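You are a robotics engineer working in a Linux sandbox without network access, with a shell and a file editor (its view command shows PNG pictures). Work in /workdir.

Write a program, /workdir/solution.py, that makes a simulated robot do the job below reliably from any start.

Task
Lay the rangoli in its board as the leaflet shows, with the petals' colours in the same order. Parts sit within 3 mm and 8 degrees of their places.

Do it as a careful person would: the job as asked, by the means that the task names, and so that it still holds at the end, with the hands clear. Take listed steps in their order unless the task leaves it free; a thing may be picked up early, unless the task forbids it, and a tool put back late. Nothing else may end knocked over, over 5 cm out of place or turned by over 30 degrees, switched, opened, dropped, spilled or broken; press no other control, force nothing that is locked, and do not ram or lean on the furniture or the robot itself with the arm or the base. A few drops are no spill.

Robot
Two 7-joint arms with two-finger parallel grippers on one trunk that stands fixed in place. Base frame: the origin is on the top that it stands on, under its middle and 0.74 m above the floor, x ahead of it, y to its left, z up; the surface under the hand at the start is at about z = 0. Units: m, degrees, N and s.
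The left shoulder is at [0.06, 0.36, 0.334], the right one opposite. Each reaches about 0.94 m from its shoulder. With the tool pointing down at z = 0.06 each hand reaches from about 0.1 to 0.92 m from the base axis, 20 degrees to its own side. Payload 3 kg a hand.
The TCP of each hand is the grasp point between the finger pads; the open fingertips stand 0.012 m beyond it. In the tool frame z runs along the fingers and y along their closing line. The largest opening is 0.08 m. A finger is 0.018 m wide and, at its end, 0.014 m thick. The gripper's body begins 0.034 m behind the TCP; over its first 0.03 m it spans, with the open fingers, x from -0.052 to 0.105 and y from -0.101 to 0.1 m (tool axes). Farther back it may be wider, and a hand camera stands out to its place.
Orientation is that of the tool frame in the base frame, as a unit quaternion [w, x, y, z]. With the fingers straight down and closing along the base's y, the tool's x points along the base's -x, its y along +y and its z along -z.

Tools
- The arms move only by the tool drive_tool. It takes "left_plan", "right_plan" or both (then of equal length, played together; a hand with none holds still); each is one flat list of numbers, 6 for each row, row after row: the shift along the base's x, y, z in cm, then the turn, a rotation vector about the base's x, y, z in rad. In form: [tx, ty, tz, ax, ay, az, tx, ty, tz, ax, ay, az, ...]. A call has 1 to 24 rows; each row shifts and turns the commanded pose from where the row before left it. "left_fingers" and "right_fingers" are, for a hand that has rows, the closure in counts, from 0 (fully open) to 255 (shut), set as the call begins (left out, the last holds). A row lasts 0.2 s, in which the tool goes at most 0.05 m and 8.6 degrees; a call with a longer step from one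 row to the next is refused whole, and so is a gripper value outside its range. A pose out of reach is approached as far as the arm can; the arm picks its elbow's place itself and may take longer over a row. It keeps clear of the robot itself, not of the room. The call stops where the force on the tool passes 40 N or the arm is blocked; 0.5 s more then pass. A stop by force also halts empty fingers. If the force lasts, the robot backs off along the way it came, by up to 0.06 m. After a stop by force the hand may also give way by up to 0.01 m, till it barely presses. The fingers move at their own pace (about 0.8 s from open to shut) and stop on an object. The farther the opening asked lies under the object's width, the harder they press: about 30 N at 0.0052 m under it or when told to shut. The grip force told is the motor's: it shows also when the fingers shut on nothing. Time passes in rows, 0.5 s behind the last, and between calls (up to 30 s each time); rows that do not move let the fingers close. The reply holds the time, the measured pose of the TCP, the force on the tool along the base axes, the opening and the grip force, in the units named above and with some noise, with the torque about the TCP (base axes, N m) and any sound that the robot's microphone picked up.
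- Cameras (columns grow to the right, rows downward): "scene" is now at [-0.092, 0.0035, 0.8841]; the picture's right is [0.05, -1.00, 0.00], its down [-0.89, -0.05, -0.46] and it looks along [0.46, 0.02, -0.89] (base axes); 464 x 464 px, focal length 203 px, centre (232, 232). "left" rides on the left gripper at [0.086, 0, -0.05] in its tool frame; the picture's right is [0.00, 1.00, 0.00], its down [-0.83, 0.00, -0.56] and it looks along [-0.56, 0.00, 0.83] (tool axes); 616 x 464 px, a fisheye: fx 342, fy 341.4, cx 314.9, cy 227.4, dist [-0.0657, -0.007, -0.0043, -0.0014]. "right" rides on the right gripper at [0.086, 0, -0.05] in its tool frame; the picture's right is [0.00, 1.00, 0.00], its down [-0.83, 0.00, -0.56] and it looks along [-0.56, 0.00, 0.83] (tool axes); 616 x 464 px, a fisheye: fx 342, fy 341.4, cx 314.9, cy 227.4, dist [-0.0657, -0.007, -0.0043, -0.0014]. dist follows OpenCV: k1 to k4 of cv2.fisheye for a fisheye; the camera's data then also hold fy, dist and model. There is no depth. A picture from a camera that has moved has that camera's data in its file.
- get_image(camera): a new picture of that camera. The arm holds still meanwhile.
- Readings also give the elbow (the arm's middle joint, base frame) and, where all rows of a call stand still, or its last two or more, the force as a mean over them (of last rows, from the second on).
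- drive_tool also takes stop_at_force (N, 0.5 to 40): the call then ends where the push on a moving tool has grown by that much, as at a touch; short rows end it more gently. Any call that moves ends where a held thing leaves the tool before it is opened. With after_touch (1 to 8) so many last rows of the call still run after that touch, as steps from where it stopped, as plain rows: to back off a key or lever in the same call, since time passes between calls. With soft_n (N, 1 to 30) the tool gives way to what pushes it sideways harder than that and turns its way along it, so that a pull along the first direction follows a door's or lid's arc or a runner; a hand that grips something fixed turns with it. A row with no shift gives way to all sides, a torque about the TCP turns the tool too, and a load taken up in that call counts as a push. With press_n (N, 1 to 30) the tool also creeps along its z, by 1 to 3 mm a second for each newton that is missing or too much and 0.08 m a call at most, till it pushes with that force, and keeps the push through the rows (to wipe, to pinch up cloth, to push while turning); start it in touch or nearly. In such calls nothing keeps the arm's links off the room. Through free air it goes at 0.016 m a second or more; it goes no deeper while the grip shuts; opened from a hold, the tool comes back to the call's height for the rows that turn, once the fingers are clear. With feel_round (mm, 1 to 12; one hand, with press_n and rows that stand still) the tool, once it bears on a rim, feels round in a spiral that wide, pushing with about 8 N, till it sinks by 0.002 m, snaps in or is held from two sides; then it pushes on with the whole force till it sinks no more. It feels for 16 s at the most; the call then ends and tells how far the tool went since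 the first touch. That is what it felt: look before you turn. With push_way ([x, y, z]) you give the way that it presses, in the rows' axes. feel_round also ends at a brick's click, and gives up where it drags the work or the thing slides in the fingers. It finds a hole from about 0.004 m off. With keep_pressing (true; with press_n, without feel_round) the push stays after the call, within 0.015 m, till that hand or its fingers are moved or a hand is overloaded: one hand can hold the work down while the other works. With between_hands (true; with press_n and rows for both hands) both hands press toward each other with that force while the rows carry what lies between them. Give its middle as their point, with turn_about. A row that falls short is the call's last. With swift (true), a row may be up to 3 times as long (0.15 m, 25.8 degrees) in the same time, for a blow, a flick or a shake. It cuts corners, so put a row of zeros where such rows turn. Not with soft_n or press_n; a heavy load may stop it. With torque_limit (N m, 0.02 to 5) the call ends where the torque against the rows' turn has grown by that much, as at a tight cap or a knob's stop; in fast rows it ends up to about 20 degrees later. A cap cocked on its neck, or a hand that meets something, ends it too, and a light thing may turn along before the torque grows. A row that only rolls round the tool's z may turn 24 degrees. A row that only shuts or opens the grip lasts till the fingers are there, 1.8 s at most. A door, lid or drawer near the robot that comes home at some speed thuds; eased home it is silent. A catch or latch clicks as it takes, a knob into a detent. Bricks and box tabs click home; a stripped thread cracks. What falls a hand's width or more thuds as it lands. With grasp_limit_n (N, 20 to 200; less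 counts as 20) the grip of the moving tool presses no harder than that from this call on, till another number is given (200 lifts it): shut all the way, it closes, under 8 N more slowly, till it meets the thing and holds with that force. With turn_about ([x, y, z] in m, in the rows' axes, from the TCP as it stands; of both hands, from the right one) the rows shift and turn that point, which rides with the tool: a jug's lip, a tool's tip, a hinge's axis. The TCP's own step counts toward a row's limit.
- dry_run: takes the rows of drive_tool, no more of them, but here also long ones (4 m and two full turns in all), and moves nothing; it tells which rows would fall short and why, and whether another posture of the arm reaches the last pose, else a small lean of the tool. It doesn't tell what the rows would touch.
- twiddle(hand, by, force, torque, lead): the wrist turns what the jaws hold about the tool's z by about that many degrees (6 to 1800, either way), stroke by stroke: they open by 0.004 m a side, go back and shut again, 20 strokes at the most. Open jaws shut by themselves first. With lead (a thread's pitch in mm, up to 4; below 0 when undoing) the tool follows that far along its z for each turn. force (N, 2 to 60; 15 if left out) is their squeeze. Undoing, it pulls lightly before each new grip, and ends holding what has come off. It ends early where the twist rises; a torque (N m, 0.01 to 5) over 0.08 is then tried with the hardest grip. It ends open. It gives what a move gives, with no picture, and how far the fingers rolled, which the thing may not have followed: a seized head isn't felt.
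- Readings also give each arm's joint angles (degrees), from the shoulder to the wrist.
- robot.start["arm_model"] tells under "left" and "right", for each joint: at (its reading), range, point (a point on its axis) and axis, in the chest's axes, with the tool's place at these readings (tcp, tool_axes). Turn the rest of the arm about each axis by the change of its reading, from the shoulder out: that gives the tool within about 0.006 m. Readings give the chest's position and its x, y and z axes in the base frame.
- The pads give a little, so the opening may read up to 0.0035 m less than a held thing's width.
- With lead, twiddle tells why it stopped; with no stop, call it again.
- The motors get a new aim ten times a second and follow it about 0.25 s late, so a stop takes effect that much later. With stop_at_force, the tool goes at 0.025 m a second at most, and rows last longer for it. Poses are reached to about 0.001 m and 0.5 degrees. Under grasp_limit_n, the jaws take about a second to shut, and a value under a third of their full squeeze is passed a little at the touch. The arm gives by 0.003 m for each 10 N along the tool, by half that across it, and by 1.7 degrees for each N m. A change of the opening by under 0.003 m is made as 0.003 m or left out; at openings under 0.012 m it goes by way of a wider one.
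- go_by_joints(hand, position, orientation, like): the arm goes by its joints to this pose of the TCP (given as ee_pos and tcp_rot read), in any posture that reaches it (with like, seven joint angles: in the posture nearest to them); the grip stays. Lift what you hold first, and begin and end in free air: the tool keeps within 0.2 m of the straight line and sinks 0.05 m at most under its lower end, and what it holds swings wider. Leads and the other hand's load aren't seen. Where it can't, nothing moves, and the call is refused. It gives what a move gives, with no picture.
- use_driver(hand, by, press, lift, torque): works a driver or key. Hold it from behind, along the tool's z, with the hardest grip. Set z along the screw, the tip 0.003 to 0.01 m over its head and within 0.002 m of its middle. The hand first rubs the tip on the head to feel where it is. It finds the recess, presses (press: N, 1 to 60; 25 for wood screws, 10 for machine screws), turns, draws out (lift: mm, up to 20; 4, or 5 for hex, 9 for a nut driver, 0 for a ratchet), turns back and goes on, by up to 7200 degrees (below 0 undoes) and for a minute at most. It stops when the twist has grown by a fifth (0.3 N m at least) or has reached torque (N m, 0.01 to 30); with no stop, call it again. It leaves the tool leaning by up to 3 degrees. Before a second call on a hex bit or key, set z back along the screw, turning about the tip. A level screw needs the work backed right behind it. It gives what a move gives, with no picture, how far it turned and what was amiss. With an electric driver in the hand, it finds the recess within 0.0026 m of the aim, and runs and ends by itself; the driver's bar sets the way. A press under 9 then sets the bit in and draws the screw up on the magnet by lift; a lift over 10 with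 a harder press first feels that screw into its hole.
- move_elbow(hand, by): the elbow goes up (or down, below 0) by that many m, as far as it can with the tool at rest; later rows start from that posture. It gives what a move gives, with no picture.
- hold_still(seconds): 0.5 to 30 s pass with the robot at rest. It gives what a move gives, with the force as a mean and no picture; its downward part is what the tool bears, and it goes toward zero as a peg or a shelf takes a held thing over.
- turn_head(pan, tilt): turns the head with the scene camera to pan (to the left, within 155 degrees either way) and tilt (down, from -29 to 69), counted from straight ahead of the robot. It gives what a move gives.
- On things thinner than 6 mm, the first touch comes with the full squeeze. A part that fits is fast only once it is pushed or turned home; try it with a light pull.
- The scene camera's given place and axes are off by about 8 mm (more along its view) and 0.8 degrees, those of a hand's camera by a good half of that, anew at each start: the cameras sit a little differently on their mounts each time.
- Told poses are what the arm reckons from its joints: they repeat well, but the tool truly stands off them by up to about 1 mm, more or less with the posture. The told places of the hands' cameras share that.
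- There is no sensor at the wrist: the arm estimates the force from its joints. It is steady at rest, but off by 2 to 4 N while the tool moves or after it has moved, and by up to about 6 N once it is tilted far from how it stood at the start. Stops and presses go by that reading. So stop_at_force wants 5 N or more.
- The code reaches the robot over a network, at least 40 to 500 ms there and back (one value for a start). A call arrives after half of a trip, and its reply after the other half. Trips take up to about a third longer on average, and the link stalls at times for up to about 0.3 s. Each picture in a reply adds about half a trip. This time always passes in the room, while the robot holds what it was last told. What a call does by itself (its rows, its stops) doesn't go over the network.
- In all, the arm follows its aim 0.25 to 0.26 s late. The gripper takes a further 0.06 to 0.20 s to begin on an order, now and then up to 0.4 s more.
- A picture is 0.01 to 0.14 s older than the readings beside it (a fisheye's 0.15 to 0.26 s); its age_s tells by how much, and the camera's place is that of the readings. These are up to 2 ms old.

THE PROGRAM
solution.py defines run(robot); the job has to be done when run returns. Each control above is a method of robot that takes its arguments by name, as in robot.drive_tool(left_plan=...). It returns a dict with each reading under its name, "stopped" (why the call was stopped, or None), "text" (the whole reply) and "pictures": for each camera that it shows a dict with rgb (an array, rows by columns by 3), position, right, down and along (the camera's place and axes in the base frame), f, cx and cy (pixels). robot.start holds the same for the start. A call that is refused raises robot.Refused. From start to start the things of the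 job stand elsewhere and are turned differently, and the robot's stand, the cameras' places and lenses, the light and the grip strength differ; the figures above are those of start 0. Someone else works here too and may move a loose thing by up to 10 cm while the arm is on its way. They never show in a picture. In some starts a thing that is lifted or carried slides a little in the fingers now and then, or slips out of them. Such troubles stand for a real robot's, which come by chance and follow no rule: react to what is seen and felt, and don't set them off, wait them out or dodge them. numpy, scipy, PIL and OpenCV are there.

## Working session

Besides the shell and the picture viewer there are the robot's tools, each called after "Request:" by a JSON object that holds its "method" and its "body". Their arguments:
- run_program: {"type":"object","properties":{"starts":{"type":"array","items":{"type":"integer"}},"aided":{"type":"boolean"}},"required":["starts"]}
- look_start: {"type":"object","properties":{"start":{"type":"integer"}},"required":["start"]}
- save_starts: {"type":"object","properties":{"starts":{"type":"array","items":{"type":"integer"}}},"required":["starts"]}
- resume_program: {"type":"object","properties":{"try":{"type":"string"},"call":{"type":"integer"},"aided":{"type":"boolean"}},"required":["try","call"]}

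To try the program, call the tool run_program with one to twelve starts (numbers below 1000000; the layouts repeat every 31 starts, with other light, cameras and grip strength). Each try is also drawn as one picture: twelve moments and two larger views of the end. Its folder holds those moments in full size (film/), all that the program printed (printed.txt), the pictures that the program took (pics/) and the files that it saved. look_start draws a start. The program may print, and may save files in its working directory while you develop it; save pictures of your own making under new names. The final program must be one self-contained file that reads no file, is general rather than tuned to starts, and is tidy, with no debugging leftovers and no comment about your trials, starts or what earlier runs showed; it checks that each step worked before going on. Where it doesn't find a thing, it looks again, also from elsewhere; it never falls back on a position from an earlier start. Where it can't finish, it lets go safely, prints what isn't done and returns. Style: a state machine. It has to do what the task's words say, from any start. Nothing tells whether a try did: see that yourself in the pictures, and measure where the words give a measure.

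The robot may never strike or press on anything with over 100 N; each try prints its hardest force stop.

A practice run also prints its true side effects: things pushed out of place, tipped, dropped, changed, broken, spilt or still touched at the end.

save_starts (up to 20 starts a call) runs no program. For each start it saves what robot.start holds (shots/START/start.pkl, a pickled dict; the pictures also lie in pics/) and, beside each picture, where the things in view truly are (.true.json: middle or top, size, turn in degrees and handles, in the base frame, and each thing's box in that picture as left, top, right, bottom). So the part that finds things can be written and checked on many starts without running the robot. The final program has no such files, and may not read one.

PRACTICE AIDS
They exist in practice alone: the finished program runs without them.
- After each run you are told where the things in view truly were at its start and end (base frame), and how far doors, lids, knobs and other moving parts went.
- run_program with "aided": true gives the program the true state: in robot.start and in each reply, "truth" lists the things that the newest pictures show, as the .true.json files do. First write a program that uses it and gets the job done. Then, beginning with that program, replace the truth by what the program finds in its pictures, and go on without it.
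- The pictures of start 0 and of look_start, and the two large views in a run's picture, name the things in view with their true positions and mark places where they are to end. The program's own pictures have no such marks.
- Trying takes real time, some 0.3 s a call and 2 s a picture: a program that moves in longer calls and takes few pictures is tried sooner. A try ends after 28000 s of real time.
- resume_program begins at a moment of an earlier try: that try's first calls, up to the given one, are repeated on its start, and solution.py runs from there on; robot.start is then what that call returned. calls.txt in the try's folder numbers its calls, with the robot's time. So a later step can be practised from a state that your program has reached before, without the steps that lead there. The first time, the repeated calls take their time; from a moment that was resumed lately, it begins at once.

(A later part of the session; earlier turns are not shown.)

```bash
cd /workdir; cat src/e_planner.py
```

```text
# ---------------------------------------------------------------- planning

CARRY_HEIGHT = 0.10         # of the tool, over the table and over the board
LOOK_ABOVE = 0.05           # the last look at a part is taken this far above its grip
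TRAVEL_GAP = 0.012          # kept on top of the margins while the arm goes by its joints
AWKWARD = 7.5               # from this cost on, it may be better to set a part aside and take it anew
RIGHTING_TILTS = (0, 15, -15, 30, -28, 45, 55)
PARKED = np.array([28.0, -22.0, -82.0, 112.0, -22.0, 70.0, -45.0])


@dataclass(eq=False)
class Grip:
    on_part: np.ndarray     # the tool in the part's frame
    width: float
    cost: float


@dataclass(eq=False)
class Reach:
    """A tool pose at the table, with the postures that stand above it and can go down to it."""
    grip: Grip
    tool: np.ndarray
    top: np.ndarray
    opening: float
    joints: np.ndarray
    costs: np.ndarray


@dataclass(eq=False)
class Errand:
    """A part, the hand and grip that take it, and where it goes: a slot or a free spot."""
    part: Part
    hand: str
    pick: Reach
    pick_joints: np.ndarray
    goal: np.ndarray
    slot: Slot
    cost: float


def tips_below(tilt):
    """How far the fingertips' lowest corner lies under the TCP."""
    return FINGERTIP * np.cos(np.radians(tilt)) + FINGER_HALF_WIDTH * abs(np.sin(np.radians(tilt)))


def grip_at(shape, yaw, tilt, bare, offset=0.0, cost=0.0):
    """A grip at a part's waist, or offset along the pads, that leaves so much of its foot bare."""
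    waist = pose(x=shape.waist, yaw=yaw) @ pose(x=offset)
    outline = carry(np.linalg.inv(waist), shape.outline())
    pinched = outline[np.abs(outline[:, 0]) < FINGER_HALF_WIDTH + 0.002, 1]
    height = bare + tips_below(tilt) * (1 - 0.004 * abs(tilt) * (shape is not LIGHT))
    place = pose(y=(pinched.min() + pinched.max()) / 2, z=height)
    return Grip(waist @ place @ pose(pitch=tilt) @ DOWNWARD, np.ptp(pinched), cost + abs(tilt) / 9)


@cache
def laying_grips(shape):
    """Groups of grips that serve to lay a part; a round part may change its grip within a group."""
    if shape.round:
        return [[grip_at(shape, yaw, tilt, shape.bare) for yaw in range(0, 360, 15)]
                for tilt in ((0,) if shape is LIGHT else (0, 15, -15))]
    return [[grip_at(shape, yaw, tilt, shape.bare, 0.002 * np.cos(np.radians(yaw)))]
            for tilt in (0, 15, -15) for yaw in (0, 180)]


@cache
def shifting_grips(shape):
    """Groups of grips that serve to move a part out of a tight place, the safest first."""
    groups = []
    for tilt in (0, -15, 15, -24, -30, 30, 45):
        for offset in (0, -0.005, 0.005, 0.009 * np.sign(tilt))[:4 if abs(tilt) > 20 else 3]:
            grips = [grip_at(shape, yaw, tilt, 0.005, offset,
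                             200 * abs(offset) + (0 if shape.round else min(abs(wrap(yaw, 180)) / 10, 4)))
                     for yaw in range(0, 360, 10)]
            groups += [grips] if shape.round else [[grip] for grip in grips]
    return sorted(groups, key=lambda group: group[0].cost)


def righting_grips(part):
    """Grips with level jaws for a part that lies anyhow: across it, along it or by its faces."""
    shape, hull = part.shape, carry(part.frame, part.shape.hull())
    wall = abs(part.frame[2, 2]) * shape.height / 2         # how far up from a pinch's middle the jaws find a hold
    pinches = [(pose(shape.waist * (yaw % 180 == 0), 0, shape.height / 2, yaw), wall)
               for yaw in range(0, 360, 15 if shape.round else 90)]
    if shape is not LIGHT:
        pinches += [(pose(shape.waist / 2, 0, shape.height / 2, roll=roll), shape.width / 3) for roll in (90, -90)]
    for pinch, hold in pinches:
        middle, closing = (part.frame @ pinch)[:3, 3], (part.frame @ pinch)[:3, 1]
        if abs(closing[2]) > (0.15 if shape.round and hold == wall else 0.72):
            continue
        level = pose(*middle, yaw=np.degrees(np.arctan2(-closing[0], closing[1])))
        across = carry(np.linalg.inv(level), hull)[:, 1]
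        hold -= abs(closing[2]) * np.ptp(across) / 2
        for tilt in RIGHTING_TILTS:
            for lift in np.arange(0, hold + tips_below(tilt) - 0.002, 0.002):
                tool = level @ pose(y=(across.min() + across.max()) / 2, z=lift, pitch=tilt) @ DOWNWARD
                if carry(np.linalg.inv(tool), hull)[:, 2].min() > -PALM_DEPTH:
                    yield Grip(np.linalg.inv(part.frame) @ tool, np.ptp(across),
                               abs(tilt) / 30 + 150 * lift + 4 * abs(closing[2]) + 20 * np.ptp(across))


def righted(shape, grip, tilt):
    """The pose of a held part just over the table when the tool has this tilt, and the cost of letting it go there."""
    tool = pose(pitch=tilt) @ DOWNWARD
    frame, balls = tool @ np.linalg.inv(grip.on_part), hand_balls(grip.width)
    part_low = carry(frame, shape.hull())[:, 2].min()
    low = min(part_low, (carry(tool, balls[:, :3])[:, 2] - balls[:, 3]).min() - 0.0035)
    on_end = 0 if shape.round else abs(frame[2, 0])
    turns_left = np.interp(lean_of(frame), (15, 30, 70, 100, 125, 180), (0, 0.15, 0.9, 1.1, 1.9, 2.1))
    return raised(frame, -low), 10 * turns_left + abs(tilt) / 30 + 150 * (part_low - low) + 2 * on_end


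def alike(first, second):
    return apart(first, second) < 0.02 and np.abs(first - second)[:3, :3].max() < 0.2


def cheapest(errands):
    return min(filter(None, errands), key=lambda errand: errand.cost, default=None)


class Planner:
    def __init__(self, world, joints_of, can_take):
        self.world = world
        self.joints_of = joints_of
        self.can_take = can_take    # asks the controller whether a hand may be at a pose at all
        self.failed = []            # hand, tool pose and posture that the robot could not take
        self.mishaps = []           # hand and tool pose with which a part could not be laid
        self.random = np.random.default_rng(0)

    def free_postures(self, hand, tool, other_joints=PARKED):
        joints = postures(hand, tool)
        failed = [posture for name, other, posture in self.failed if name == hand and alike(other, tool)]
        for failed_joints in failed:
            joints = joints[joint_distance(joints, failed_joints) > 0.4 * len(failed) ** 2]
        joints = joints[np.argsort(awkwardness(joints))[:60]]
        return joints[self.world.arm_gap(hand, joints, other_joints) > 0]

    def reach(self, hand, grip, tool, above, plays, without):
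        """How the hand gets down to a tool pose, with the first finger play that has room; or None."""
        if np.linalg.norm(tool[:2, 3] - SHOULDER[hand][:2]) > 0.93:
            return None
        column = np.array([tool, raised(tool, 0.012), raised(tool, above - 0.02)])
        for play in plays:
            opening = min(grip.width + 2 * play, FULL_OPENING)
            gap = self.world.hand_gap(column, hand_balls(opening), without).min()
            if gap >= 0:
                break
        else:
            return None
        low = self.free_postures(hand, tool)
        if not len(low):
            return None
        aside = np.vstack([np.zeros(3), circle(TRAVEL_GAP + 0.001, 0, 12)])
        tops = pose(*aside.T) @ raised(tool, above)
        top = tops[np.minimum(self.world.hand_gap(tops, hand_balls(opening), without), TRAVEL_GAP).argmax()]
        high = self.free_postures(hand, top)
        if not len(high):
            return None
        step = joint_distance(high[:, None], low[None])
        costs = awkwardness(high) + (awkwardness(low) + 4 * step + 1e3 * (step > 0.3)).min(1)
        best = np.argsort(costs)[:8]
        best = best[costs[best] < 1e3]
        squeeze = max(0.02 - column_gap(tool, hand_balls(opening)), 0)
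        if not len(best) or (squeeze and not self.can_take(hand, tool)):
            return None
        mishaps = sum(name == hand and alike(other, tool) for name, other in self.mishaps)
        extra = 150 * (plays[0] - play) + 75 * squeeze + 1.5 * mishaps
        return Reach(grip, tool, top, opening, high[best], costs[best] / 2 + extra)

    def pick_reach(self, hand, part, grip, without=()):
        return self.reach(hand, grip, part.frame @ grip.on_part, LOOK_ABOVE, (0.009, 0.006, 0.004, 0.0025),
                          (part, *without))

    def place_reach(self, hand, part, grip, goal):
        tool = goal @ grip.on_part
        beneath = [other for other in self.world.parts if other.shape is DISH and apart(other.frame, goal) < 0.01]
        return self.reach(hand, grip, tool, max(CARRY_HEIGHT - tool[2, 3], 0.06), (0.004, 0.002), (part, *beneath))

    def hover(self, hand, part, grip, goal):
        """The best posture above a goal from which a held part can be set down there, and its reach."""
        best, best_cost = (None, None), np.inf
        for turn in range(0, 360, 5) if part.shape.round or part.tumbled else (0,):
            reach = self.place_reach(hand, part, grip, moved_to(goal, goal[:2, 3], turn))
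            if reach:
                costs = reach.costs + joint_distance(reach.joints, self.joints_of(hand))
                if costs.min() < best_cost:
                    best, best_cost = (reach.joints[costs.argmin()], reach), costs.min()
        return best

    def errands(self, part, hand, groups, goals):
        """For each group of grips and each goal (pose, slot), the cheapest errand if there is one."""
        for group in groups:
            picks = [reach for grip in group if (reach := self.pick_reach(hand, part, grip))]
            if not picks:
                continue
            for goal, slot in goals:
                best = None
                for place in filter(None, (self.place_reach(hand, part, grip, goal) for grip in group)):
                    for pick in picks:
                        costs = (pick.costs + 0.3 * joint_distance(pick.joints, self.joints_of(hand))
                                 + (place.costs + joint_distance(pick.joints[:, None], place.joints[None])).min(1))
                        if best is None or costs.min() + pick.grip.cost < best.cost:
                            best = Errand(part, hand, pick, pick.joints[costs.argmin()], goal, slot,
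                                          costs.min() + pick.grip.cost)
                if best:
                    yield best

    def laying(self, part, slots, working_hand):
        """The best errand that takes the part straight to one of the slots, or None."""
        goals = [(self.world.board @ slot.on_board, slot) for slot in slots if slot.takes(part) and not part.tumbled]
        best = None
        for group in laying_grips(part.shape):
            for hand in HANDS:
                change = 0.8 * (hand != working_hand)
                if best is None or best.cost > group[0].cost + change:
                    for errand in self.errands(part, hand, [group], goals):
                        errand.cost += change
                        if best is None or errand.cost < best.cost:
                            best = errand
        return best

    def shifting(self, part, slots, spots):
        """The best errand that takes the part to a free spot, or None. Its cost includes laying it from there."""
        if part.tumbled:
            return self.righting(part, spots)

        @cache
        def laying_cost(x, y, yaw):
            frame, part.frame = part.frame, pose(x, y, yaw=yaw)
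            errand = self.laying(part, slots, None)
            part.frame = frame
            return errand.cost if errand else np.inf

        layers = [hand for hand in HANDS if any(
            self.place_reach(hand, part, grip, self.world.board @ slot.on_board)
            for slot in slots if slot.takes(part) for group in laying_grips(part.shape) for grip in group)]
        if not layers:
            return None
        spots = {hand: self.spots_for(part, spots, hand, layers, part.frame[:2, 3]) for hand in HANDS}
        yaws = yaw_of(part.frame) + np.array([0] if part.shape.round else [0, 45, -45, 90, -90])
        best, tries = None, 0
        for group in shifting_grips(part.shape):
            if best and (best.cost < group[0].cost + 5 or tries > 5):
                break
            for hand in HANDS:
                goals = [(pose(*spot, yaw=yaw), None) for spot in spots[hand] for yaw in yaws]
                errands = sorted(self.errands(part, hand, [group], goals), key=lambda errand: errand.cost)
                tries += bool(errands)
                for errand in errands:
                    if best is None or errand.cost + 1.5 < best.cost:
                        errand.cost += laying_cost(*errand.goal[:2, 3], yaw_of(errand.goal))
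                        if errand.cost < (best.cost if best else np.inf):
                            best = errand
        return best

    def righting(self, part, spots):
        """The best errand that takes a tumbled part to a free spot, turned as far upright as one grip allows."""
        spots = {hand: self.spots_for(part, spots, hand, [hand], part.frame[:2, 3]) for hand in HANDS}
        choices = [(grip, *righted(part.shape, grip, tilt)) for grip in righting_grips(part) for tilt in RIGHTING_TILTS
                   if self.world.hand_gap(part.frame @ grip.on_part, hand_balls(grip.width + 0.005), [part]) >= 0]
        errands = []
        for grip, frame, cost in sorted(choices, key=lambda choice: choice[0].cost + choice[2]):
            for hand in HANDS:
                goals = [(moved_to(frame, spot, turn), None) for spot in spots[hand][:2] for turn in range(0, 360, 45)]
                errand = cheapest(self.errands(part, hand, [[grip]], goals))
                if errand:
                    errand.cost += cost
                    errands.append(errand)
            if len(errands) > 8:
                break
        return cheapest(errands)

    def spots_for(self, part, spots, hand, next_hands, near):
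        """A few bare spots with room for the fingers, near a place and at an easy distance from the arms."""
        points = np.column_stack([spots, np.full(len(spots), 0.012)])
        posts = [post for other in self.world.parts if other is not part for post in other.posts()]
        posts.append((*self.world.board[:2, 3], BOARD_RADIUS - 0.005, 1))
        room = np.minimum(to_posts(points, posts), self.world.to_tall(points) - 0.06)
        to_arm = {name: np.linalg.norm(spots - SHOULDER[name][:2], axis=1) for name in HANDS}
        strain = {name: 4 * np.clip(np.abs(to_arm[name] - 0.52) - 0.17, 0, None) for name in HANDS}
        cost = (np.linalg.norm(spots - near, axis=1) + 8 * np.clip(0.075 - room, 0, None)
                + strain[hand] + 2 * np.min([strain[name] for name in next_hands], 0)
                + 6 * np.clip(0.27 - np.minimum(*to_arm.values()), 0, None))
        usable = (room > part.shape.length / 2 + 0.018) & (to_trunk(points) > 0.14)
        chosen = []
        for spot in spots[usable][np.argsort(cost[usable])]:
            if len(chosen) < 4 and all(np.linalg.norm(spot - other) > 0.1 for other in chosen):
                chosen.append(spot)
        return chosen

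    def viewpoint(self, hand, target, distance, yaws, tilts):
        """The best posture whose camera has the target in the clear middle of its picture, or None."""
        best, best_cost = None, np.inf
        for rank, tilt in enumerate(tilts):
            for yaw in yaws:
                tool = pose(*target, yaw=yaw, pitch=tilt) @ DOWNWARD @ pose(*-(CAMERA_ON_TOOL + distance * SIGHT_LINE))
                if self.world.hand_gap(tool, hand_balls(FULL_OPENING)) > 0.02:
                    joints = self.free_postures(hand, tool)
                    costs = awkwardness(joints) + joint_distance(joints, self.joints_of(hand)) + 0.4 * rank
                    if len(joints) and costs.min() < best_cost:
                        best, best_cost = joints[costs.argmin()], costs.min()
        return best

    def lookouts(self, hand, height):
        """Easy postures all round an arm's column from which its camera looks down."""
        found = []
        for azimuth, radius in grid(np.arange(-110, 111, 22), (0.3, 0.42, 0.56)):
            for yaw, tilt in ((180, 25), (180, 0), (0, 0), (90, 10), (-90, 10)):
                tool = (pose(*SHOULDER[hand][:2], yaw=azimuth) @ pose(x=radius, z=height, yaw=yaw, pitch=tilt)
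                        @ DOWNWARD @ pose(*-CAMERA_ON_TOOL))
                if tool[0, 3] > -0.05 and abs(tool[1, 3]) < 0.8 and self.world.hand_gap(tool, hand_balls(FULL_OPENING)) > 0.02:
                    found += [joints for joints in self.free_postures(hand, tool)[:1] if awkwardness(joints) < 1.2]
        return found

    def route(self, hand, goal, opening, load=None):
        """Postures from the present one to the goal, with free straight ways in joint space between them.

        load: balls of a held part in the tool frame. It is carried low and level where that can be done.
        """
        start, other = self.joints_of(hand), self.joints_of(OTHER[hand])
        balls = hand_balls(opening) if load is None else np.vstack([hand_balls(opening), load])
        ends = tool_pose(hand, np.array([start, goal]))

        def slack(joints):
            return np.stack([self.world.arm_gap(hand, joints, other),
                             self.world.hand_gap(tool_pose(hand, joints), balls) - TRAVEL_GAP], -1)

        allowed = np.minimum(slack(np.array([start, goal])).min(0) - 0.001, 0)

        def free(joints):
            return (slack(joints) >= allowed).all(-1)

        def way(first, second):
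            return np.linspace(first, second, int(np.abs(second - first).max() / 2) + 3)

        direct = way(start, goal)
        if free(direct).all() and (load is None or tool_pose(hand, direct)[:, 2, 3].max() < ends[:, 2, 3].max() + 0.04):
            return [goal]
        for spread in (0, 18, 40):
            nodes = self.waypoints(hand, start, goal, spread)
            nodes = np.vstack([start, goal, nodes[free(nodes)]])
            lengths = joint_distance(nodes[:, None], nodes[None])
            costs = lengths + 0.1
            if load is not None:
                tool = tool_pose(hand, nodes)
                burden = 8 * np.clip(tool[:, 2, 3] - CARRY_HEIGHT, 0, None) + 3 * (1 + tool[:, 2, 2])
                costs += lengths * (burden[:, None] + burden[None] + lengths)
            path = self.shortest_path(nodes, costs, lambda i, j: (slack(way(nodes[i], nodes[j])) - allowed).min(-1))
            if path:
                return list(nodes[path[1:]])
        return None

    @staticmethod
    def shortest_path(nodes, costs, slack_along):
        """From node 0 to node 1. Ways are tried only when they lie on the best path that is left."""
        checked, spans = set(), nodes[None] - nodes[:, None]
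        for _ in range(200):
            before = dijkstra(costs, indices=1, return_predecessors=True)[1]
            if before[0] < 0:
                break
            path = [0]
            while path[-1] != 1:
                path.append(before[path[-1]])
            for i, j in zip(path, path[1:]):
                slack = np.zeros(1) if (i, j) in checked else slack_along(i, j)
                if slack.min() < 0:
                    blocked = (nodes[i] + spans[i, j] * slack.argmin() / (len(slack) - 1) - nodes)[:, None]
                    share = np.clip((blocked * spans).sum(-1) / ((spans ** 2).sum(-1) + 1e-9), 0, 1)
                    costs[joint_distance(share[..., None] * spans, blocked) < -0.7 * slack.min()] = 0
                    costs[i, j] = costs[j, i] = 0
                    break
                checked.add((i, j))
            else:
                return path
        return None

    def waypoints(self, hand, start, goal, spread):
        """Postures near the straight way between two others: swung round the column, raised, or scattered."""
        column = SHOULDER[hand][:2]
        ends = tool_pose(hand, np.array([start, goal]))[:, :3, 3]
        offsets = ends[:, :2] - column
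        polar = np.column_stack([np.linalg.norm(offsets, axis=1), np.arctan2(offsets[:, 1], offsets[:, 0]), ends[:, 2]])
        nodes = []
        for share in np.linspace(0, 1, 7):
            between = start + share * (goal - start)
            tool = tool_pose(hand, between)
            radius, azimuth, height = polar[0] + share * (polar[1] - polar[0])
            for out, up in grid((0, -0.1, 0.05, 0.15), (0, 0.04, 0.12, 0.28)):
                tool[:3, 3] = *(column + (radius + out) * np.array([np.cos(azimuth), np.sin(azimuth)])), height + up
                joints = postures(hand, tool)
                if len(joints):
                    nodes.append(joints[joint_distance(joints, between).argmin()])
        if spread:
            nodes += list(np.linspace(start, goal, 250) + self.random.normal(0, spread, (250, 7)))
        return np.clip(np.reshape(nodes, (-1, 7)), JOINT_LOW, JOINT_HIGH)
```

```bash
cd /workdir; cat src/c_things.py src/g_tumbled.py; cat dev_show.sh dev_inject.py dev_run.py
```

```text
# ---------------------------------------------------------------- the things

BOARD_RADIUS, BOARD_TOP, RIM_TOP = 0.152, 0.017, 0.023
BOARD_DOTS = np.array([(radius * np.cos(angle), radius * np.sin(angle), 0.0187)
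                       for sector in np.radians(np.arange(0, 360, 60))
                       for radius, angle in [(0.102, sector), (0.140, sector)]
                       + [(0.144, sector + 0.1 * step) for step in (-3, -2, -1, 1, 2, 3)]])
DISH_FLOOR, DISH_DOTS = 0.014, circle(0.02315, 0.0211, 12)
LEAFLET_WIDTH, LEAFLET_DEPTH, LEAFLET_HEIGHT, LEAFLET_SLANT = 0.42, 0.193, 0.265, 28.0
MUG_RADIUS, MUG_WITH_HANDLE, MUG_HEIGHT = 0.043, 0.075, 0.081
WORKPLACE_HALF_WIDTH, CLUTTER_HEIGHT = 0.8, 0.22        # farther aside of the board, other people's things may stand
PAGE = pose(pitch=LEAFLET_SLANT - 90)       # in the leaflet's frame; x runs up the page, y to its left


@dataclass(frozen=True, eq=False)
class Shape:
    """A kind of part. Its frame lies in the middle of its underside, x towards a petal's tip."""
    name: str
    length: float
    width: float
    height: float
    waist: float        # where along x it is widest
    bare: float         # so much of its foot has to stand out of the fingers to go into its place
    posts: tuple        # upright cylinders that make it up: x, radius, top
    ring: float = 0.0   # distance of its pockets from the board's middle

    @property
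    def round(self):
        return not self.ring

    def outline(self):
        if self.round:
            return circle(self.width / 2, 0, 72)
        return teardrop(self.length / 2, 0.635 * self.width, 0, 72, 0.88)

    def hull(self):
        x, _, top = self.posts[-1]
        return np.vstack([self.outline(), self.outline() + [0, 0, self.height], (x, 0, top)])


LARGE = Shape("large petal", 0.067, 0.038, 0.020, -0.011, 0.0075,
              ((-0.014, 0.0195, 0.022), (0.004, 0.0165, 0.022), (0.024, 0.009, 0.022)), 0.1055)
SMALL = Shape("small petal", 0.042, 0.024, 0.020, -0.007, 0.0075,
              ((-0.009, 0.0123, 0.022), (0.003, 0.0103, 0.022), (0.015, 0.006, 0.022)), 0.0595)
DISH = Shape("lamp dish", 0.052, 0.052, 0.020, 0.0, 0.0075, ((0.0, 0.026, 0.022),))
LIGHT = Shape("tea light", 0.036, 0.036, 0.017, 0.0, 0.0092, ((0.0, 0.0185, 0.018), (0.0, 0.006, 0.035)))
LAYING_ORDER = (DISH, LIGHT, SMALL, LARGE)


@dataclass(eq=False)
class Part:
    shape: Shape
    colour: str
    frame: np.ndarray
    seen_from: float = 1.0      # distance of the camera that placed it; 0 once it is known to lie in its slot
    sureness: float = 1.0       # share of its marks that were found
    tumbled: bool = False       # it does not stand as it should, and its pose is known only roughly

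    def __str__(self):
        return f"{self.colour} {self.shape.name}"

    def posts(self):
        x, radius, top = np.array(self.shape.posts).T
        centres = carry(self.frame, np.stack([x, 0 * x, top / 2], -1))
        leaning, upright = np.hypot(*self.frame[:2, 2]), abs(self.frame[2, 2])
        return np.column_stack([centres[:, :2], np.hypot(radius, leaning * top / 2),
                                centres[:, 2] + upright * top / 2 + leaning * radius])

    def balls(self):
        """Its lower half as balls in its own frame."""
        return np.array([(x, 0, radius, radius) for x, radius, _ in self.shape.posts])


@dataclass(eq=False)
class Slot:
    shape: Shape
    colour: str
    on_board: np.ndarray

    def __str__(self):
        where = "in the middle" if self.shape.round else f"at {yaw_of(self.on_board):.0f} degrees"
        return f"{self.colour} {self.shape.name} {where}"

    def takes(self, part):
        return (part.shape, part.colour) == (self.shape, self.colour)

    def holds(self, part, board):
        """Whether the part lies in this slot, and all the way down."""
        off = np.linalg.inv(board @ self.on_board) @ part.frame
        x, y, z = (off @ pose(z=0.01))[:3, 3] - [0, 0, 0.01]
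        return (self.takes(part) and not part.tumbled and np.hypot(x, y) < 0.0026 and z < 0.002 and lean_of(off) < 4.5
                and (self.shape.round or abs(yaw_of(off)) < 7))


def kinds_of(slots):
    return list(dict.fromkeys((slot.shape, slot.colour) for slot in slots))


class World:
    """What is known to stand on the table, and how far balls keep clear of it."""

    def __init__(self):
        self.board = None
        self.leaflet = None         # middle of its front foot; x runs to its back
        self.parts = []
        self.mug = None
        self.unknown_below = LEAFLET_HEIGHT + 0.02

    def foot_height(self, place, shape):
        """How high a part's underside lies if it stands at this place."""
        from_middle = np.linalg.norm(place[:2] - self.board[:2, 3])
        if from_middle > BOARD_RADIUS:
            return 0.0
        return BOARD_TOP + DISH_FLOOR * (shape is LIGHT and from_middle < DISH.width / 2)

    def to_leaflet(self, points):
        x, y, z = np.moveaxis((points - self.leaflet[:3, 3]) @ self.leaflet[:3, :3], -1, 0)
        face = np.max([x * PAGE[0, 2] + z * PAGE[2, 2], x - LEAFLET_DEPTH, z - LEAFLET_HEIGHT], 0)
        edge = np.abs(y) - LEAFLET_WIDTH / 2
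        return np.where((face > 0) & (edge > 0), np.hypot(face, edge), np.maximum(face, edge))

    def to_tall(self, points):
        distance = to_posts(points, [] if self.mug is None else [(*self.mug[:2], MUG_WITH_HANDLE, MUG_HEIGHT)])
        if self.board is not None:
            aside = np.abs(points[..., 1] - self.board[1, 3])
            distance = np.minimum(distance, np.maximum(WORKPLACE_HALF_WIDTH - aside, points[..., 2] - CLUTTER_HEIGHT))
        return distance if self.leaflet is None else np.minimum(distance, self.to_leaflet(points))

    def to_low(self, points, without=()):
        posts = [post for part in self.parts if part not in without for post in part.posts()]
        if self.board is not None:
            posts.append((*self.board[:2, 3], BOARD_RADIUS, RIM_TOP))
        return np.minimum(to_posts(points, posts), points[..., 2] - self.unknown_below)

    def hand_gap(self, tool, balls, without=()):
        """Clearance of the hand at tool poses; below 0 it is too near to something."""
        centres, radius = carry(tool, balls[:, :3]), balls[:, 3]
        trunk = np.minimum(np.hypot(centres[..., 0], centres[..., 1]) - 0.038, to_trunk(centres) - 0.004)
        margin = np.where(radius > 0.015, 0.003, 0.001)
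        gap = np.min([self.to_low(centres, without) - margin, self.to_tall(centres) - 0.008, trunk], 0)
        return np.minimum((gap - radius).min(-1), column_gap(tool, balls))

    def arm_gap(self, hand, joints, other_joints):
        """Clearance of an arm's links from the things, the trunk, each other and the other arm."""
        centres = body_centres(hand, joints)
        first, second = FOLDING_PAIRS
        folded = (np.linalg.norm(centres[..., first, :] - centres[..., second, :], axis=-1)
                  - BALL_RADIUS[first] - BALL_RADIUS[second]).min(-1)
        outer, radius = centres[..., BALL_LINK >= 2, :], BALL_RADIUS[BALL_LINK >= 2]
        other = body_centres(OTHER[hand], other_joints)
        to_other = (np.linalg.norm(outer[..., None, :] - other, axis=-1) - BALL_RADIUS).min(-1) - 0.03
        things = np.minimum(self.to_tall(outer) - 0.02, outer[..., 2] - self.unknown_below - 0.07)
        things = np.where(BALL_LINK[BALL_LINK >= 2] < 6, things, np.inf)
        return np.minimum(folded - 0.025, (np.min([things, to_other, to_trunk(outer)], 0) - radius).min(-1))




# ---------------------------------------------------------------- finding a part that has tumbled

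LEAST_PURITY = {"red": 0.33, "orange": 0.22}        # of colours that are near the board's; 0.12 for the others
RING_WIDTH = 0.0031                                 # of a petal's white line, and of the coloured border round it


def skin(shape, colour):
    """A part's surface in patches about its middle. For each colour: their places, and their normals times their areas."""
    rim, up = shape.outline()[::3], np.array([0, 0, shape.height / 2])
    outward = np.cross(np.roll(rim, -1, 0) - np.roll(rim, 1, 0), [0, 0, 0.5])
    inner = rim - RING_WIDTH * outward / np.linalg.norm(outward, axis=1, keepdims=True)
    pale = colour if shape.round else "white"
    patches = [(colour if level > -0.7 else pale, rim + level * up, outward * shape.height / 5)
               for level in np.linspace(-0.8, 0.8, 5)]
    rings = [rim, inner, 2 * inner - rim, inner - rim / 2, 0 * rim]
    for side, names in ((1, (colour, pale, colour, colour)), (-1, [pale] * 4)):
        for name, first, second in zip(names, rings, rings[1:]):
            ring = (first + second) / 2
            areas = np.cross(first - second, np.roll(ring, -1, 0) - np.roll(ring, 1, 0)) / 2
            patches.append((name, ring + side * up, side * areas))
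    if shape is LIGHT:
        patches.append(("yellow", np.tile(FLAME - up, (6, 1)), 2e-4 * np.vstack([np.eye(3), -np.eye(3)])))
    if shape is DISH:
        patches.append(("yellow", DISH_DOTS - up, np.tile([0, 0, 5e-5], (len(DISH_DOTS), 1))))
    return {name: [np.vstack([patch[i] for patch in patches if patch[0] == name]) for i in (1, 2)]
            for name, _, _ in patches}


def evidence(view, world, colour):
    """An image that is above 0 where a colour shows apart from the known parts, and below 0 where it surely does not."""
    if colour == "white":
        around = cv2.medianBlur(np.minimum(view.paint("white"), 255).astype(np.uint8), 151)
        image = np.clip(3 * (view.paint("white") / (around + np.float32(25)) - 1), -0.5, 0.5)
    else:
        image = np.clip((purity(view.rgb, colour) - LEAST_PURITY.get(colour, 0.12)) / 0.08, -1, 1)
    for part in world.parts:
        covered = np.zeros_like(view.clear)
        corners = view.project(carry(part.frame, 1.15 * part.shape.hull()))
        cv2.fillConvexPoly(covered, cv2.convexHull(corners.astype(np.int32)), 1)
        has_colour = colour in ("white", part.colour, *{DISH: ("yellow", "orange"), LIGHT: ("yellow",)}.get(part.shape, ("red",)))
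        image[(covered > 0) & (has_colour or image < 0)] = 0
    return cv2.GaussianBlur(image * view.clear, (0, 0), 1.2)


def odd_places(views, world, shape, colour):
    """The few places where pictures show most of a part's colour that no known part accounts for."""
    cells = (spread_of((0.66, 0.66, 0), (0.006, 0.006, 1)) + world.board[:3, 3] + [0, 0, 0.012]).reshape(221, 221, 3)
    cells[np.linalg.norm(cells[..., :2] - world.board[:2, 3], axis=-1) < BOARD_RADIUS, 2] += RIM_TOP
    total, count = np.zeros((2, *cells.shape[:2]))
    for view in views:
        seen = np.linalg.norm(cells - view.place, axis=-1) < 0.48
        seen[seen] = well_seen(view, world, cells[seen])
        total += seen * view.sample(np.maximum(evidence(view, world, "yellow" if shape is LIGHT else colour), 0), cells)
        count += seen
    core, around = (cv2.GaussianBlur(total / np.maximum(count, 1.5), (0, 0), cells_wide) for cells_wide in (1.3, 5))
    strength = core - 1.5 * around
    peaks = (strength > 0.02) & (strength == cv2.dilate(strength, np.ones((11, 11))))
    return cells[peaks][np.argsort(-strength[peaks])][:3]


def fit_tumbled(views, world, shape, colour, near):
    """The part that lies anyhow near a place, or None.

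    Of many random poses, those whose surface best covers its colours in all pictures are varied less and less.
    """
    patches, random = skin(shape, colour), np.random.default_rng(0)
    images = [{name: evidence(view, world, name) for name in patches} for view in views]
    if shape is DISH:
        for shown in images:
            shown["yellow"] = cv2.dilate(shown["yellow"], np.ones((15, 15)))
    body = 0.9 * (shape.hull()[::6] - [0, 0, shape.height / 2])
    around = [post for part in world.parts if apart(part.frame, pose(*near)) < 0.1 for post in part.posts()]
    around += [(*world.board[:2, 3], BOARD_RADIUS, BOARD_TOP), (*near[:2], 1, 0)]

    def scores(frames):
        total = np.zeros(len(frames))
        for view, shown in zip(views, images):
            sight = carry(np.linalg.inv(frames), view.place[None])[:, 0]
            sight /= np.linalg.norm(sight, axis=1, keepdims=True)
            for name, (places, areas) in patches.items():
                total += (np.maximum(sight @ areas.T, 0) * view.sample(shown[name], carry(frames, places))).sum(1)
        sunk = np.minimum(to_posts(carry(frames, body), around), 0).min(1)
        return total / (len(views) * shape.width * shape.length) + 30 * sunk

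    frames = join(near + random.normal(0, (0.015, 0.015, 0.008), (4000, 3)), Rotation.random(4000, random).as_matrix())
    for spread in np.geomspace(1.2, 0.1, 14):
        best = frames[np.argsort(-scores(frames))[:int(200 * spread)]]
        changes = random.normal(0, spread, (11 * len(best), 6)) * [0.005, 0.005, 0.005, 20, 20, 20]
        frames = np.vstack([best, np.repeat(best, 11, 0) @ pose(*changes.T)])
    sureness = scores(best[:1])[0]
    return Part(shape, colour, best[0] @ pose(z=-shape.height / 2), 1.0, sureness, True) if sureness > 0.2 else None
grep -v -E "seen-true|held-true|     down|^Laid|mounts|To be laid|leaflet's|posture off|stand_back|find_board|calibrate|read_leaflet" runs/$1/out.txt | sed 's/it found no way there; nothing moved/noway/; s/  */ /g; s/\. / /g' | cut -c1-${2:-190}
"""the whole job, with some parts let go on purpose"""
import dev_run
from dev_run import *
def run(robot):
    rng=np.random.default_rng(int(abs(robot.start['left_ee_pos'][0])*1e4+time.time())); left=[4]; done=[]
    def hook(job,R,state):
        e=job.errand
        if state!=job.align or not left[0] or e.slot in done: return state
        done.append(e.slot)
        if rng.random()>{DISH:.25,LIGHT:.3,SMALL:.33,LARGE:.4}[e.part.shape]: return state
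        left[0]-=1; R.tag='drop'; w,A,h=job.world,job.arms,job.hand; top=A.aim[h]
        for _ in range(20):
            a=rng.uniform(0,6.28); r=.17*rng.random()**.5; end=top.copy(); end[:3,3]=*(w.board[:2,3]+r*np.array([np.cos(a),np.sin(a)])),rng.uniform(.09,.11)
            if apart(end,top)<.13 and A.in_reach(h,end) and w.hand_gap(end,hand_balls(.08))>.005: break
        else: end=top
        if rng.random()<.3:
            for s in job.planner.spots_for(e.part,job.spots[job.bare,:2],h,[h],top[:2,3]+rng.normal(0,.15,2)):
                T=pose(*s,.11,yaw=rng.uniform(0,360),pitch=rng.uniform(45,60),roll=rng.uniform(-35,35))@DOWNWARD; J=job.planner.free_postures(h,T)
                if len(J) and w.hand_gap(T,hand_balls(.08))>.015 and job.travel(h,J[(awkwardness(J)+joint_distance(J,A.joints(h))).argmin()]): break
            top=A.aim[h]; end=top.copy()
        d=(end-top)[:3,3]; d[2]=0; d=d/max(np.linalg.norm(d),1e-6); v=rng.uniform(.05,.2)
        A.drive(h,(pose(*(-d*v*.35))@end,.15)); A.drive(h,(pose(*(d*v*.25))@end,v),opening=.08)
        print('DROP',e.part,'r=%.3f'%apart(end,w.board)); return job.dropped
    dev_run.run(robot,hook)
import sys,time,contextlib,traceback,pickle
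sys.path.insert(0,'/workdir')
import rangoli
from rangoli import *
from dev_plan import parts_from
from dev_log import Logged
np.set_printoptions(precision=3,suppress=True,linewidth=200)
def things(R):
    T=R.truth
    return (T['things'] if isinstance(T,dict) else T) or []
def nearest(R,part,frame):
    c=[p for p in parts_from(things(R)) if (p.shape,p.colour)==(part.shape,part.colour)]
    return min(c,key=lambda p:apart(p.frame,frame)) if c else None
def diff(p,frame,shape):
    return '%s %s'%(((frame-p.frame)[:3,3]*1000).round(1), '' if shape.round else round(wrap(yaw_of(frame)-yaw_of(p.frame)),1)) if p else 'none'
def traced(job,R,hook=None):
    state=job.stand_back; t0=time.time()
    while state:
        if hook: state=hook(job,R,state)
        name=state.__name__; R.tag=name; e=job.errand; n=len(R.log)-1
        if name=='approach': print(f'[{n}] {time.time()-t0:.0f}s',e.part,e.part.frame[:2,3],e.hand,'->',e.slot or e.goal[:2,3],'tilt',round(180-lean_of(e.pick.tool)),e.pick_joints.round(),*(('RIGHTING w%.0f z%.0f tilt2 %.0f lean %.0f>%.0f'%(e.pick.grip.width*1e3,e.pick.tool[2,3]*1e3,180-lean_of(e.goal@e.pick.grip.on_part),lean_of(e.part.frame),lean_of(e.goal)),) if e.part.tumbled else ()))
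        elif name not in('grasp','bring','align','lower','release','check','choose'): print(f'[{n}] {time.time()-t0:.0f}s',name)
        looks=job.grip
        try: nxt=state()
        except (GiveUp,R.Refused) as t:
            print('GIVING UP',t); nxt=None if state==job.finish else job.finish
        if name=='calibrate':
            print('     mounts',[(m[:3,3]*1000).round(1) for m,_ in job.cameras.values()],'board',job.world.board[:2,3])
        if name=='survey': print('     mug',job.world.mug,'bare',job.bare.sum(),'parts',len(job.world.parts))
        if R.truth:
            if name in('examine','search'):
                T=[t for t in things(R) if t.get('tilt',0)>4 and any(k in t['name'] for k in('petal','dish','light'))]
                if T: print('     TRUE',[(t['name'],t['centre'],t['tilt']) for t in T],'FIT',[(str(p),carry(p.frame,np.array([[0,0,.01]]))[0].round(3).tolist(),round(lean_of(p.frame))) for p in job.loose_parts() if lean_of(p.frame)>4 or p.tumbled])
            if name=='grasp' and e.part.tumbled: print('     width',job.arms.width(job.hand))
            if name=='approach' and nxt==job.grasp: print('     seen-true',diff(nearest(R,e.part,e.part.frame),e.part.frame,e.part.shape))
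            if name=='align' and job.holding:
                f=job.arms.tool(job.hand)@np.linalg.inv(job.grip); print('     held-true',diff(nearest(R,e.part,f),f,e.part.shape),'lean %.1f'%lean_of(f),'target-nominal',((job.target@np.linalg.inv(job.grip)-e.goal)[:3,3]*1000).round(1) if job.target is not None else '')
        if name=='align':
            D=looks@np.linalg.inv(job.grip); a=Rotation.from_matrix(D[:3,:3]).as_euler('ZYX',degrees=True)
            if np.abs(D[:3,3]).max()>.002 or lean_of(D)>3.5 or (abs(a[0])>5 and not e.part.shape.round): print('     SLID',(D[:3,3]*1000).round(1),a.round(1))
        if name=='lower': print('     down',((job.arms.tool(job.hand)-job.target)[:3,3]*1000).round(1),job.arms.reading[job.hand+'_contact_force'])
        state=nxt
    print('clock',job.arms.reading['clock'],'calls',len(R.log),'setbacks',job.setbacks,f'{time.time()-t0:.0f}s')
def run(robot,hook=None):
    R=Logged(robot)
    with open('out.txt','w',buffering=1) as f, contextlib.redirect_stdout(f):
        try: traced(Job(R),R,hook)
        except BaseException: traceback.print_exc(file=f)
        finally: R.save()
    print(''.join(open('out.txt').readlines()[-2:]))
```

```bash
cd /workdir; for s in 0 2; do echo == $s; sh dev_show.sh 023_start$s 210; done
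```

```text
== 0
[25] 40s survey
 mug [0.675 0.485 0.081] bare 262 parts 14
[55] 111s red lamp dish [ 0.343 -0.407] left -> red lamp dish in the middle tilt 15 [ 71 63 -1 62 -3 40 -168.]
[69] 146s white tea light [ 0.512 -0.306] right -> white tea light in the middle tilt 0 [ 7 16 -0 145 0 19 -43.]
[88] 183s yellow small petal [ 0.617 -0.347] right -> yellow small petal at 60 degrees tilt 0 [ 3 27 -1 126 1 27 23.]
The fingers have not got hold of the yellow small petal
[95] 193s search
[97] 199s yellow small petal [ 0.606 -0.418] right -> yellow small petal at 60 degrees tilt 0 [ -6 26 -0 128 0 27 6.]
 STOPPED drive_tool stopped in row 11 (right hand): the force on the tool changed by as much as
[112] 226s yellow small petal [ 0.431 -0.265] right -> yellow small petal at 180 degrees tilt 0 [ 15 9 -1 158 1 13 32.]
[127] 253s yellow small petal [ 0.438 -0.358] right -> yellow small petal at -60 degrees tilt 0 [ 3 9 -2 159 1 12 -64.]
DROP yellow small petal r=0.102
[137] 273s dropped
The yellow small petal has slipped out of the fingers
[139] 274s search
 TRUE [('small yellow petal', [0.353, -0.116, 0.032], 82)] FIT []
[147] 299s examine
The yellow small petal has tumbled
 TRUE [('small yellow petal', [0.353, -0.116, 0.032], 82)] FIT [('yellow small petal', [0.353, -0.118, 0.033], 86)]
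[158] 329s yellow small petal [ 0.355 -0.128] left -> [0.417 0.145] tilt 15 [ 43 24 14 134 0 9 -24.] RIGHTING w42 z39 tilt2 45 lean 86>26
 width 0.0406
The yellow small petal has been set aside for a better grip
[176] 362s search
[178] 367s green small petal [ 0.155 -0.157] left -> green small petal at 0 degrees tilt 0 [ 79 23 0 133 -0 24 -20.]
DROP green small petal r=0.052
[188] 381s dropped
The green small petal has slipped out of the fingers
[189] 382s search
 TRUE [('small green petal', [0.427, -0.077, 0.031], 40)] FIT []
[193] 401s green small petal [ 0.337 -0.264] left -> green small petal at -120 degrees tilt 0 [65 44 1 94 -1 42 62.]
DROP green small petal r=0.077
[203] 419s dropped
The green small petal has slipped out of the fingers
[205] 420s search
 TRUE [('small green petal', [0.427, -0.077, 0.031], 40), ('small green petal', [0.313, -0.141, 0.028], 90)] FIT []
[213] 444s examine
The green small petal has tumbled
 TRUE [('small green petal', [0.427, -0.077, 0.031], 40), ('small green petal', [0.313, -0.141, 0.028], 90)] FIT [('green small petal', [0.428, -0.076, 0.027], 5), ('green small petal', [0.313, -0.143, 0.029], 
[220] 474s green small petal [ 0.31 -0.153] left -> [ 0.317 -0.255] tilt 0 [ 63 26 -0 124 0 31 41.] RIGHTING w22 z38 tilt2 0 lean 90>90
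 width 0.0192
The green small petal has been set aside for a better grip
[232] 498s search
 TRUE [('small green petal', [0.427, -0.077, 0.031], 40), ('small green petal', [0.321, -0.245, 0.011], 90)] FIT [('green small petal', [0.428, -0.076, 0.027], 5)]
[243] 526s examine
The green small petal has tumbled
 TRUE [('small green petal', [0.427, -0.077, 0.031], 40), ('small green petal', [0.321, -0.245, 0.011], 90)] FIT [('green small petal', [0.428, -0.076, 0.027], 5), ('green small petal', [0.32, -0.247, 0.011], 9
[249] 556s yellow small petal [0.421 0.146] right -> yellow small petal at -60 degrees tilt 0 [ 54 35 0 110 -0 35 -24.]
 STOPPED drive_tool stopped in row 11 (right hand): the force on the tool changed by as much as
[264] 604s green small petal [ 0.36 -0.324] left -> green small petal at -120 degrees tilt 0 [ 66 55 -1 72 1 52 -127.]
[282] 655s green small petal [ 0.318 -0.257] right -> [ 0.417 -0.295] tilt 30 [ 23 6 7 160 -33 42 -15.] RIGHTING w42 z17 tilt2 28 lean 92>34
 width 0.0408
The green small petal has been set aside for a better grip
[297] 694s search
 TRUE [('small green petal', [0.427, -0.077, 0.031], 40)] FIT [('green small petal', [0.428, -0.076, 0.027], 5)]
[299] 709s green small petal [ 0.419 -0.295] right -> green small petal at 120 degrees tilt 0 [ 12 7 -1 162 1 11 95.]
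[313] 751s survey
 mug [0.675 0.485 0.081] bare 428 parts 14
[346] 850s survey
 mug [0.674 0.487 0.081] bare 433 parts 14
[383] 950s survey
 mug [0.675 0.483 0.081] bare 437 parts 14
[420] 1050s survey
 mug [0.674 0.484 0.081] bare 438 parts 14
[459] 1152s survey
GIVING UP a part is missing or out of reach
 mug [0.674 0.484 0.081] bare 438 parts 14
[459] 1152s finish
Not laid: green small petal at 0 degrees, orange large petal at 30 degrees, blue large petal at 90 degrees, pink large petal at 150 degrees, orange large petal at -150 degrees, blue large petal at -90 degrees, 
clock 1141.7 calls 462 setbacks 10 1162s
== 2
[25] 38s survey
 mug [0.675 0.479 0.081] bare 272 parts 14
[53] 104s red lamp dish [ 0.325 -0.481] right -> red lamp dish in the middle tilt 15 [-25 1 1 165 -6 28 -6.]
[68] 135s white tea light [ 0.499 -0.441] right -> white tea light in the middle tilt 0 [-10 15 -0 147 0 18 5.]
[82] 164s green small petal [ 0.499 -0.34 ] right -> green small petal at 0 degrees tilt 0 [ 5 14 -2 149 1 17 -1.]
[96] 186s yellow small petal [ 0.588 -0.381] right -> yellow small petal at 60 degrees tilt 0 [ -1 24 -1 131 1 25 82.]
[112] 212s yellow small petal [ 0.419 -0.281] right -> yellow small petal at 180 degrees tilt 0 [ 12 7 0 162 -0 11 6.]
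[127] 236s green small petal [ 0.336 -0.342] left -> green small petal at -120 degrees tilt 0 [ 68 57 -0 69 0 54 -128.]
[145] 263s green small petal [ 0.334 -0.4 ] left -> green small petal at 120 degrees tilt 15 [ 78 66 -11 56 -3 50 58.]
 STOPPED drive_tool stopped in row 11 (left hand): the force on the tool changed by as much as 
[163] 304s yellow small petal [ 0.244 -0.421] right -> [ 0.505 -0.427] tilt 15 [ -30 16 -12 157 -147 -23 -175.]
 REFUSED go_by_joints right [ 0.512 -0.425 0.1 ] [ -4 15 -3 135 -5 44 -13.] noway
The yellow small petal has been set aside for a better grip
[182] 334s yellow small petal [ 0.504 -0.427] right -> yellow small petal at -60 degrees tilt 0 [ -8 16 -0 146 0 18 -15.]
[197] 355s blue large petal [0.467 0.185] right -> blue large petal at 90 degrees tilt 0 [ 53 44 -0 94 0 43 -139.]
DROP blue large petal r=0.351
[209] 373s dropped
The blue large petal has slipped out of the fingers
[210] 374s search
[212] 378s blue large petal [0.255 0.324] right -> blue large petal at 90 degrees tilt 0 [ 74 48 -1 86 1 46 -86.]
[227] 401s orange large petal [0.14 0.199] right -> orange large petal at 30 degrees tilt 0 [ 83 28 -0 122 0 29 -56.]
DROP orange large petal r=0.157
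[237] 415s dropped
The orange large petal has slipped out of the fingers
[238] 416s search
[240] 420s orange large petal [0.464 0.003] right -> orange large petal at 30 degrees tilt 1 [ 42 22 0 129 -0 29 -170.]
The orange large petal has to be taken in another way
[242] 432s pink large petal [0.366 0.26 ] right -> pink large petal at 150 degrees tilt 0 [ 63 46 1 90 -1 44 -139.]
DROP pink large petal r=0.159
[252] 449s dropped
The pink large petal has slipped out of the fingers
[254] 450s search
[256] 461s orange large petal [0.474 0.285] right -> orange large petal at 30 degrees tilt 0 [58 57 -0 69 0 54 -1.]
[270] 494s pink large petal [0.449 0.42 ] left -> pink large petal at -30 degrees tilt 0 [ -7 10 -1 156 0 14 -68.]
[288] 533s blue large petal [ 0.421 -0.373] left -> blue large petal at -90 degrees tilt 15 [ 69 62 -7 65 -2 41 -150.]
DROP blue large petal r=0.239
[301] 560s dropped
The blue large petal has slipped out of the fingers
[302] 560s search
[304] 572s blue large petal [0.446 0.236] left -> blue large petal at -90 degrees tilt 0 [ 21 11 -2 156 1 14 50.]
The board has been moved
 SLID [-0.4 -0.6 0.1] [-0.5 4 0.2]
[319] 626s survey
 mug [0.675 0.481 0.081] bare 519 parts 14
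[355] 746s survey
 mug [0.674 0.481 0.081] bare 521 parts 14
[397] 866s survey
 mug [0.675 0.481 0.081] bare 523 parts 15
[435] 979s green small petal [ 0.416 -0.096] right -> green small petal at 0 degrees tilt 1 [ 35 12 2 149 -1 19 -116.]
The board has been moved
The green small petal lies in its place already
[438] 1008s survey
 mug [0.674 0.479 0.081] bare 524 parts 14
[479] 1101s pink large petal [0.256 0.008] left -> pink large petal at 150 degrees tilt 1 [ 62 8 -1 154 -2 18 5.]
The pink large petal has to be taken in another way
[481] 1128s survey
GIVING UP a part is missing or out of reach
 mug [0.674 0.479 0.081] bare 524 parts 14
[481] 1128s finish
Not laid: pink large petal at 150 degrees, orange large petal at -150 degrees
clock 1031.4 calls 485 setbacks 8 1143s
```

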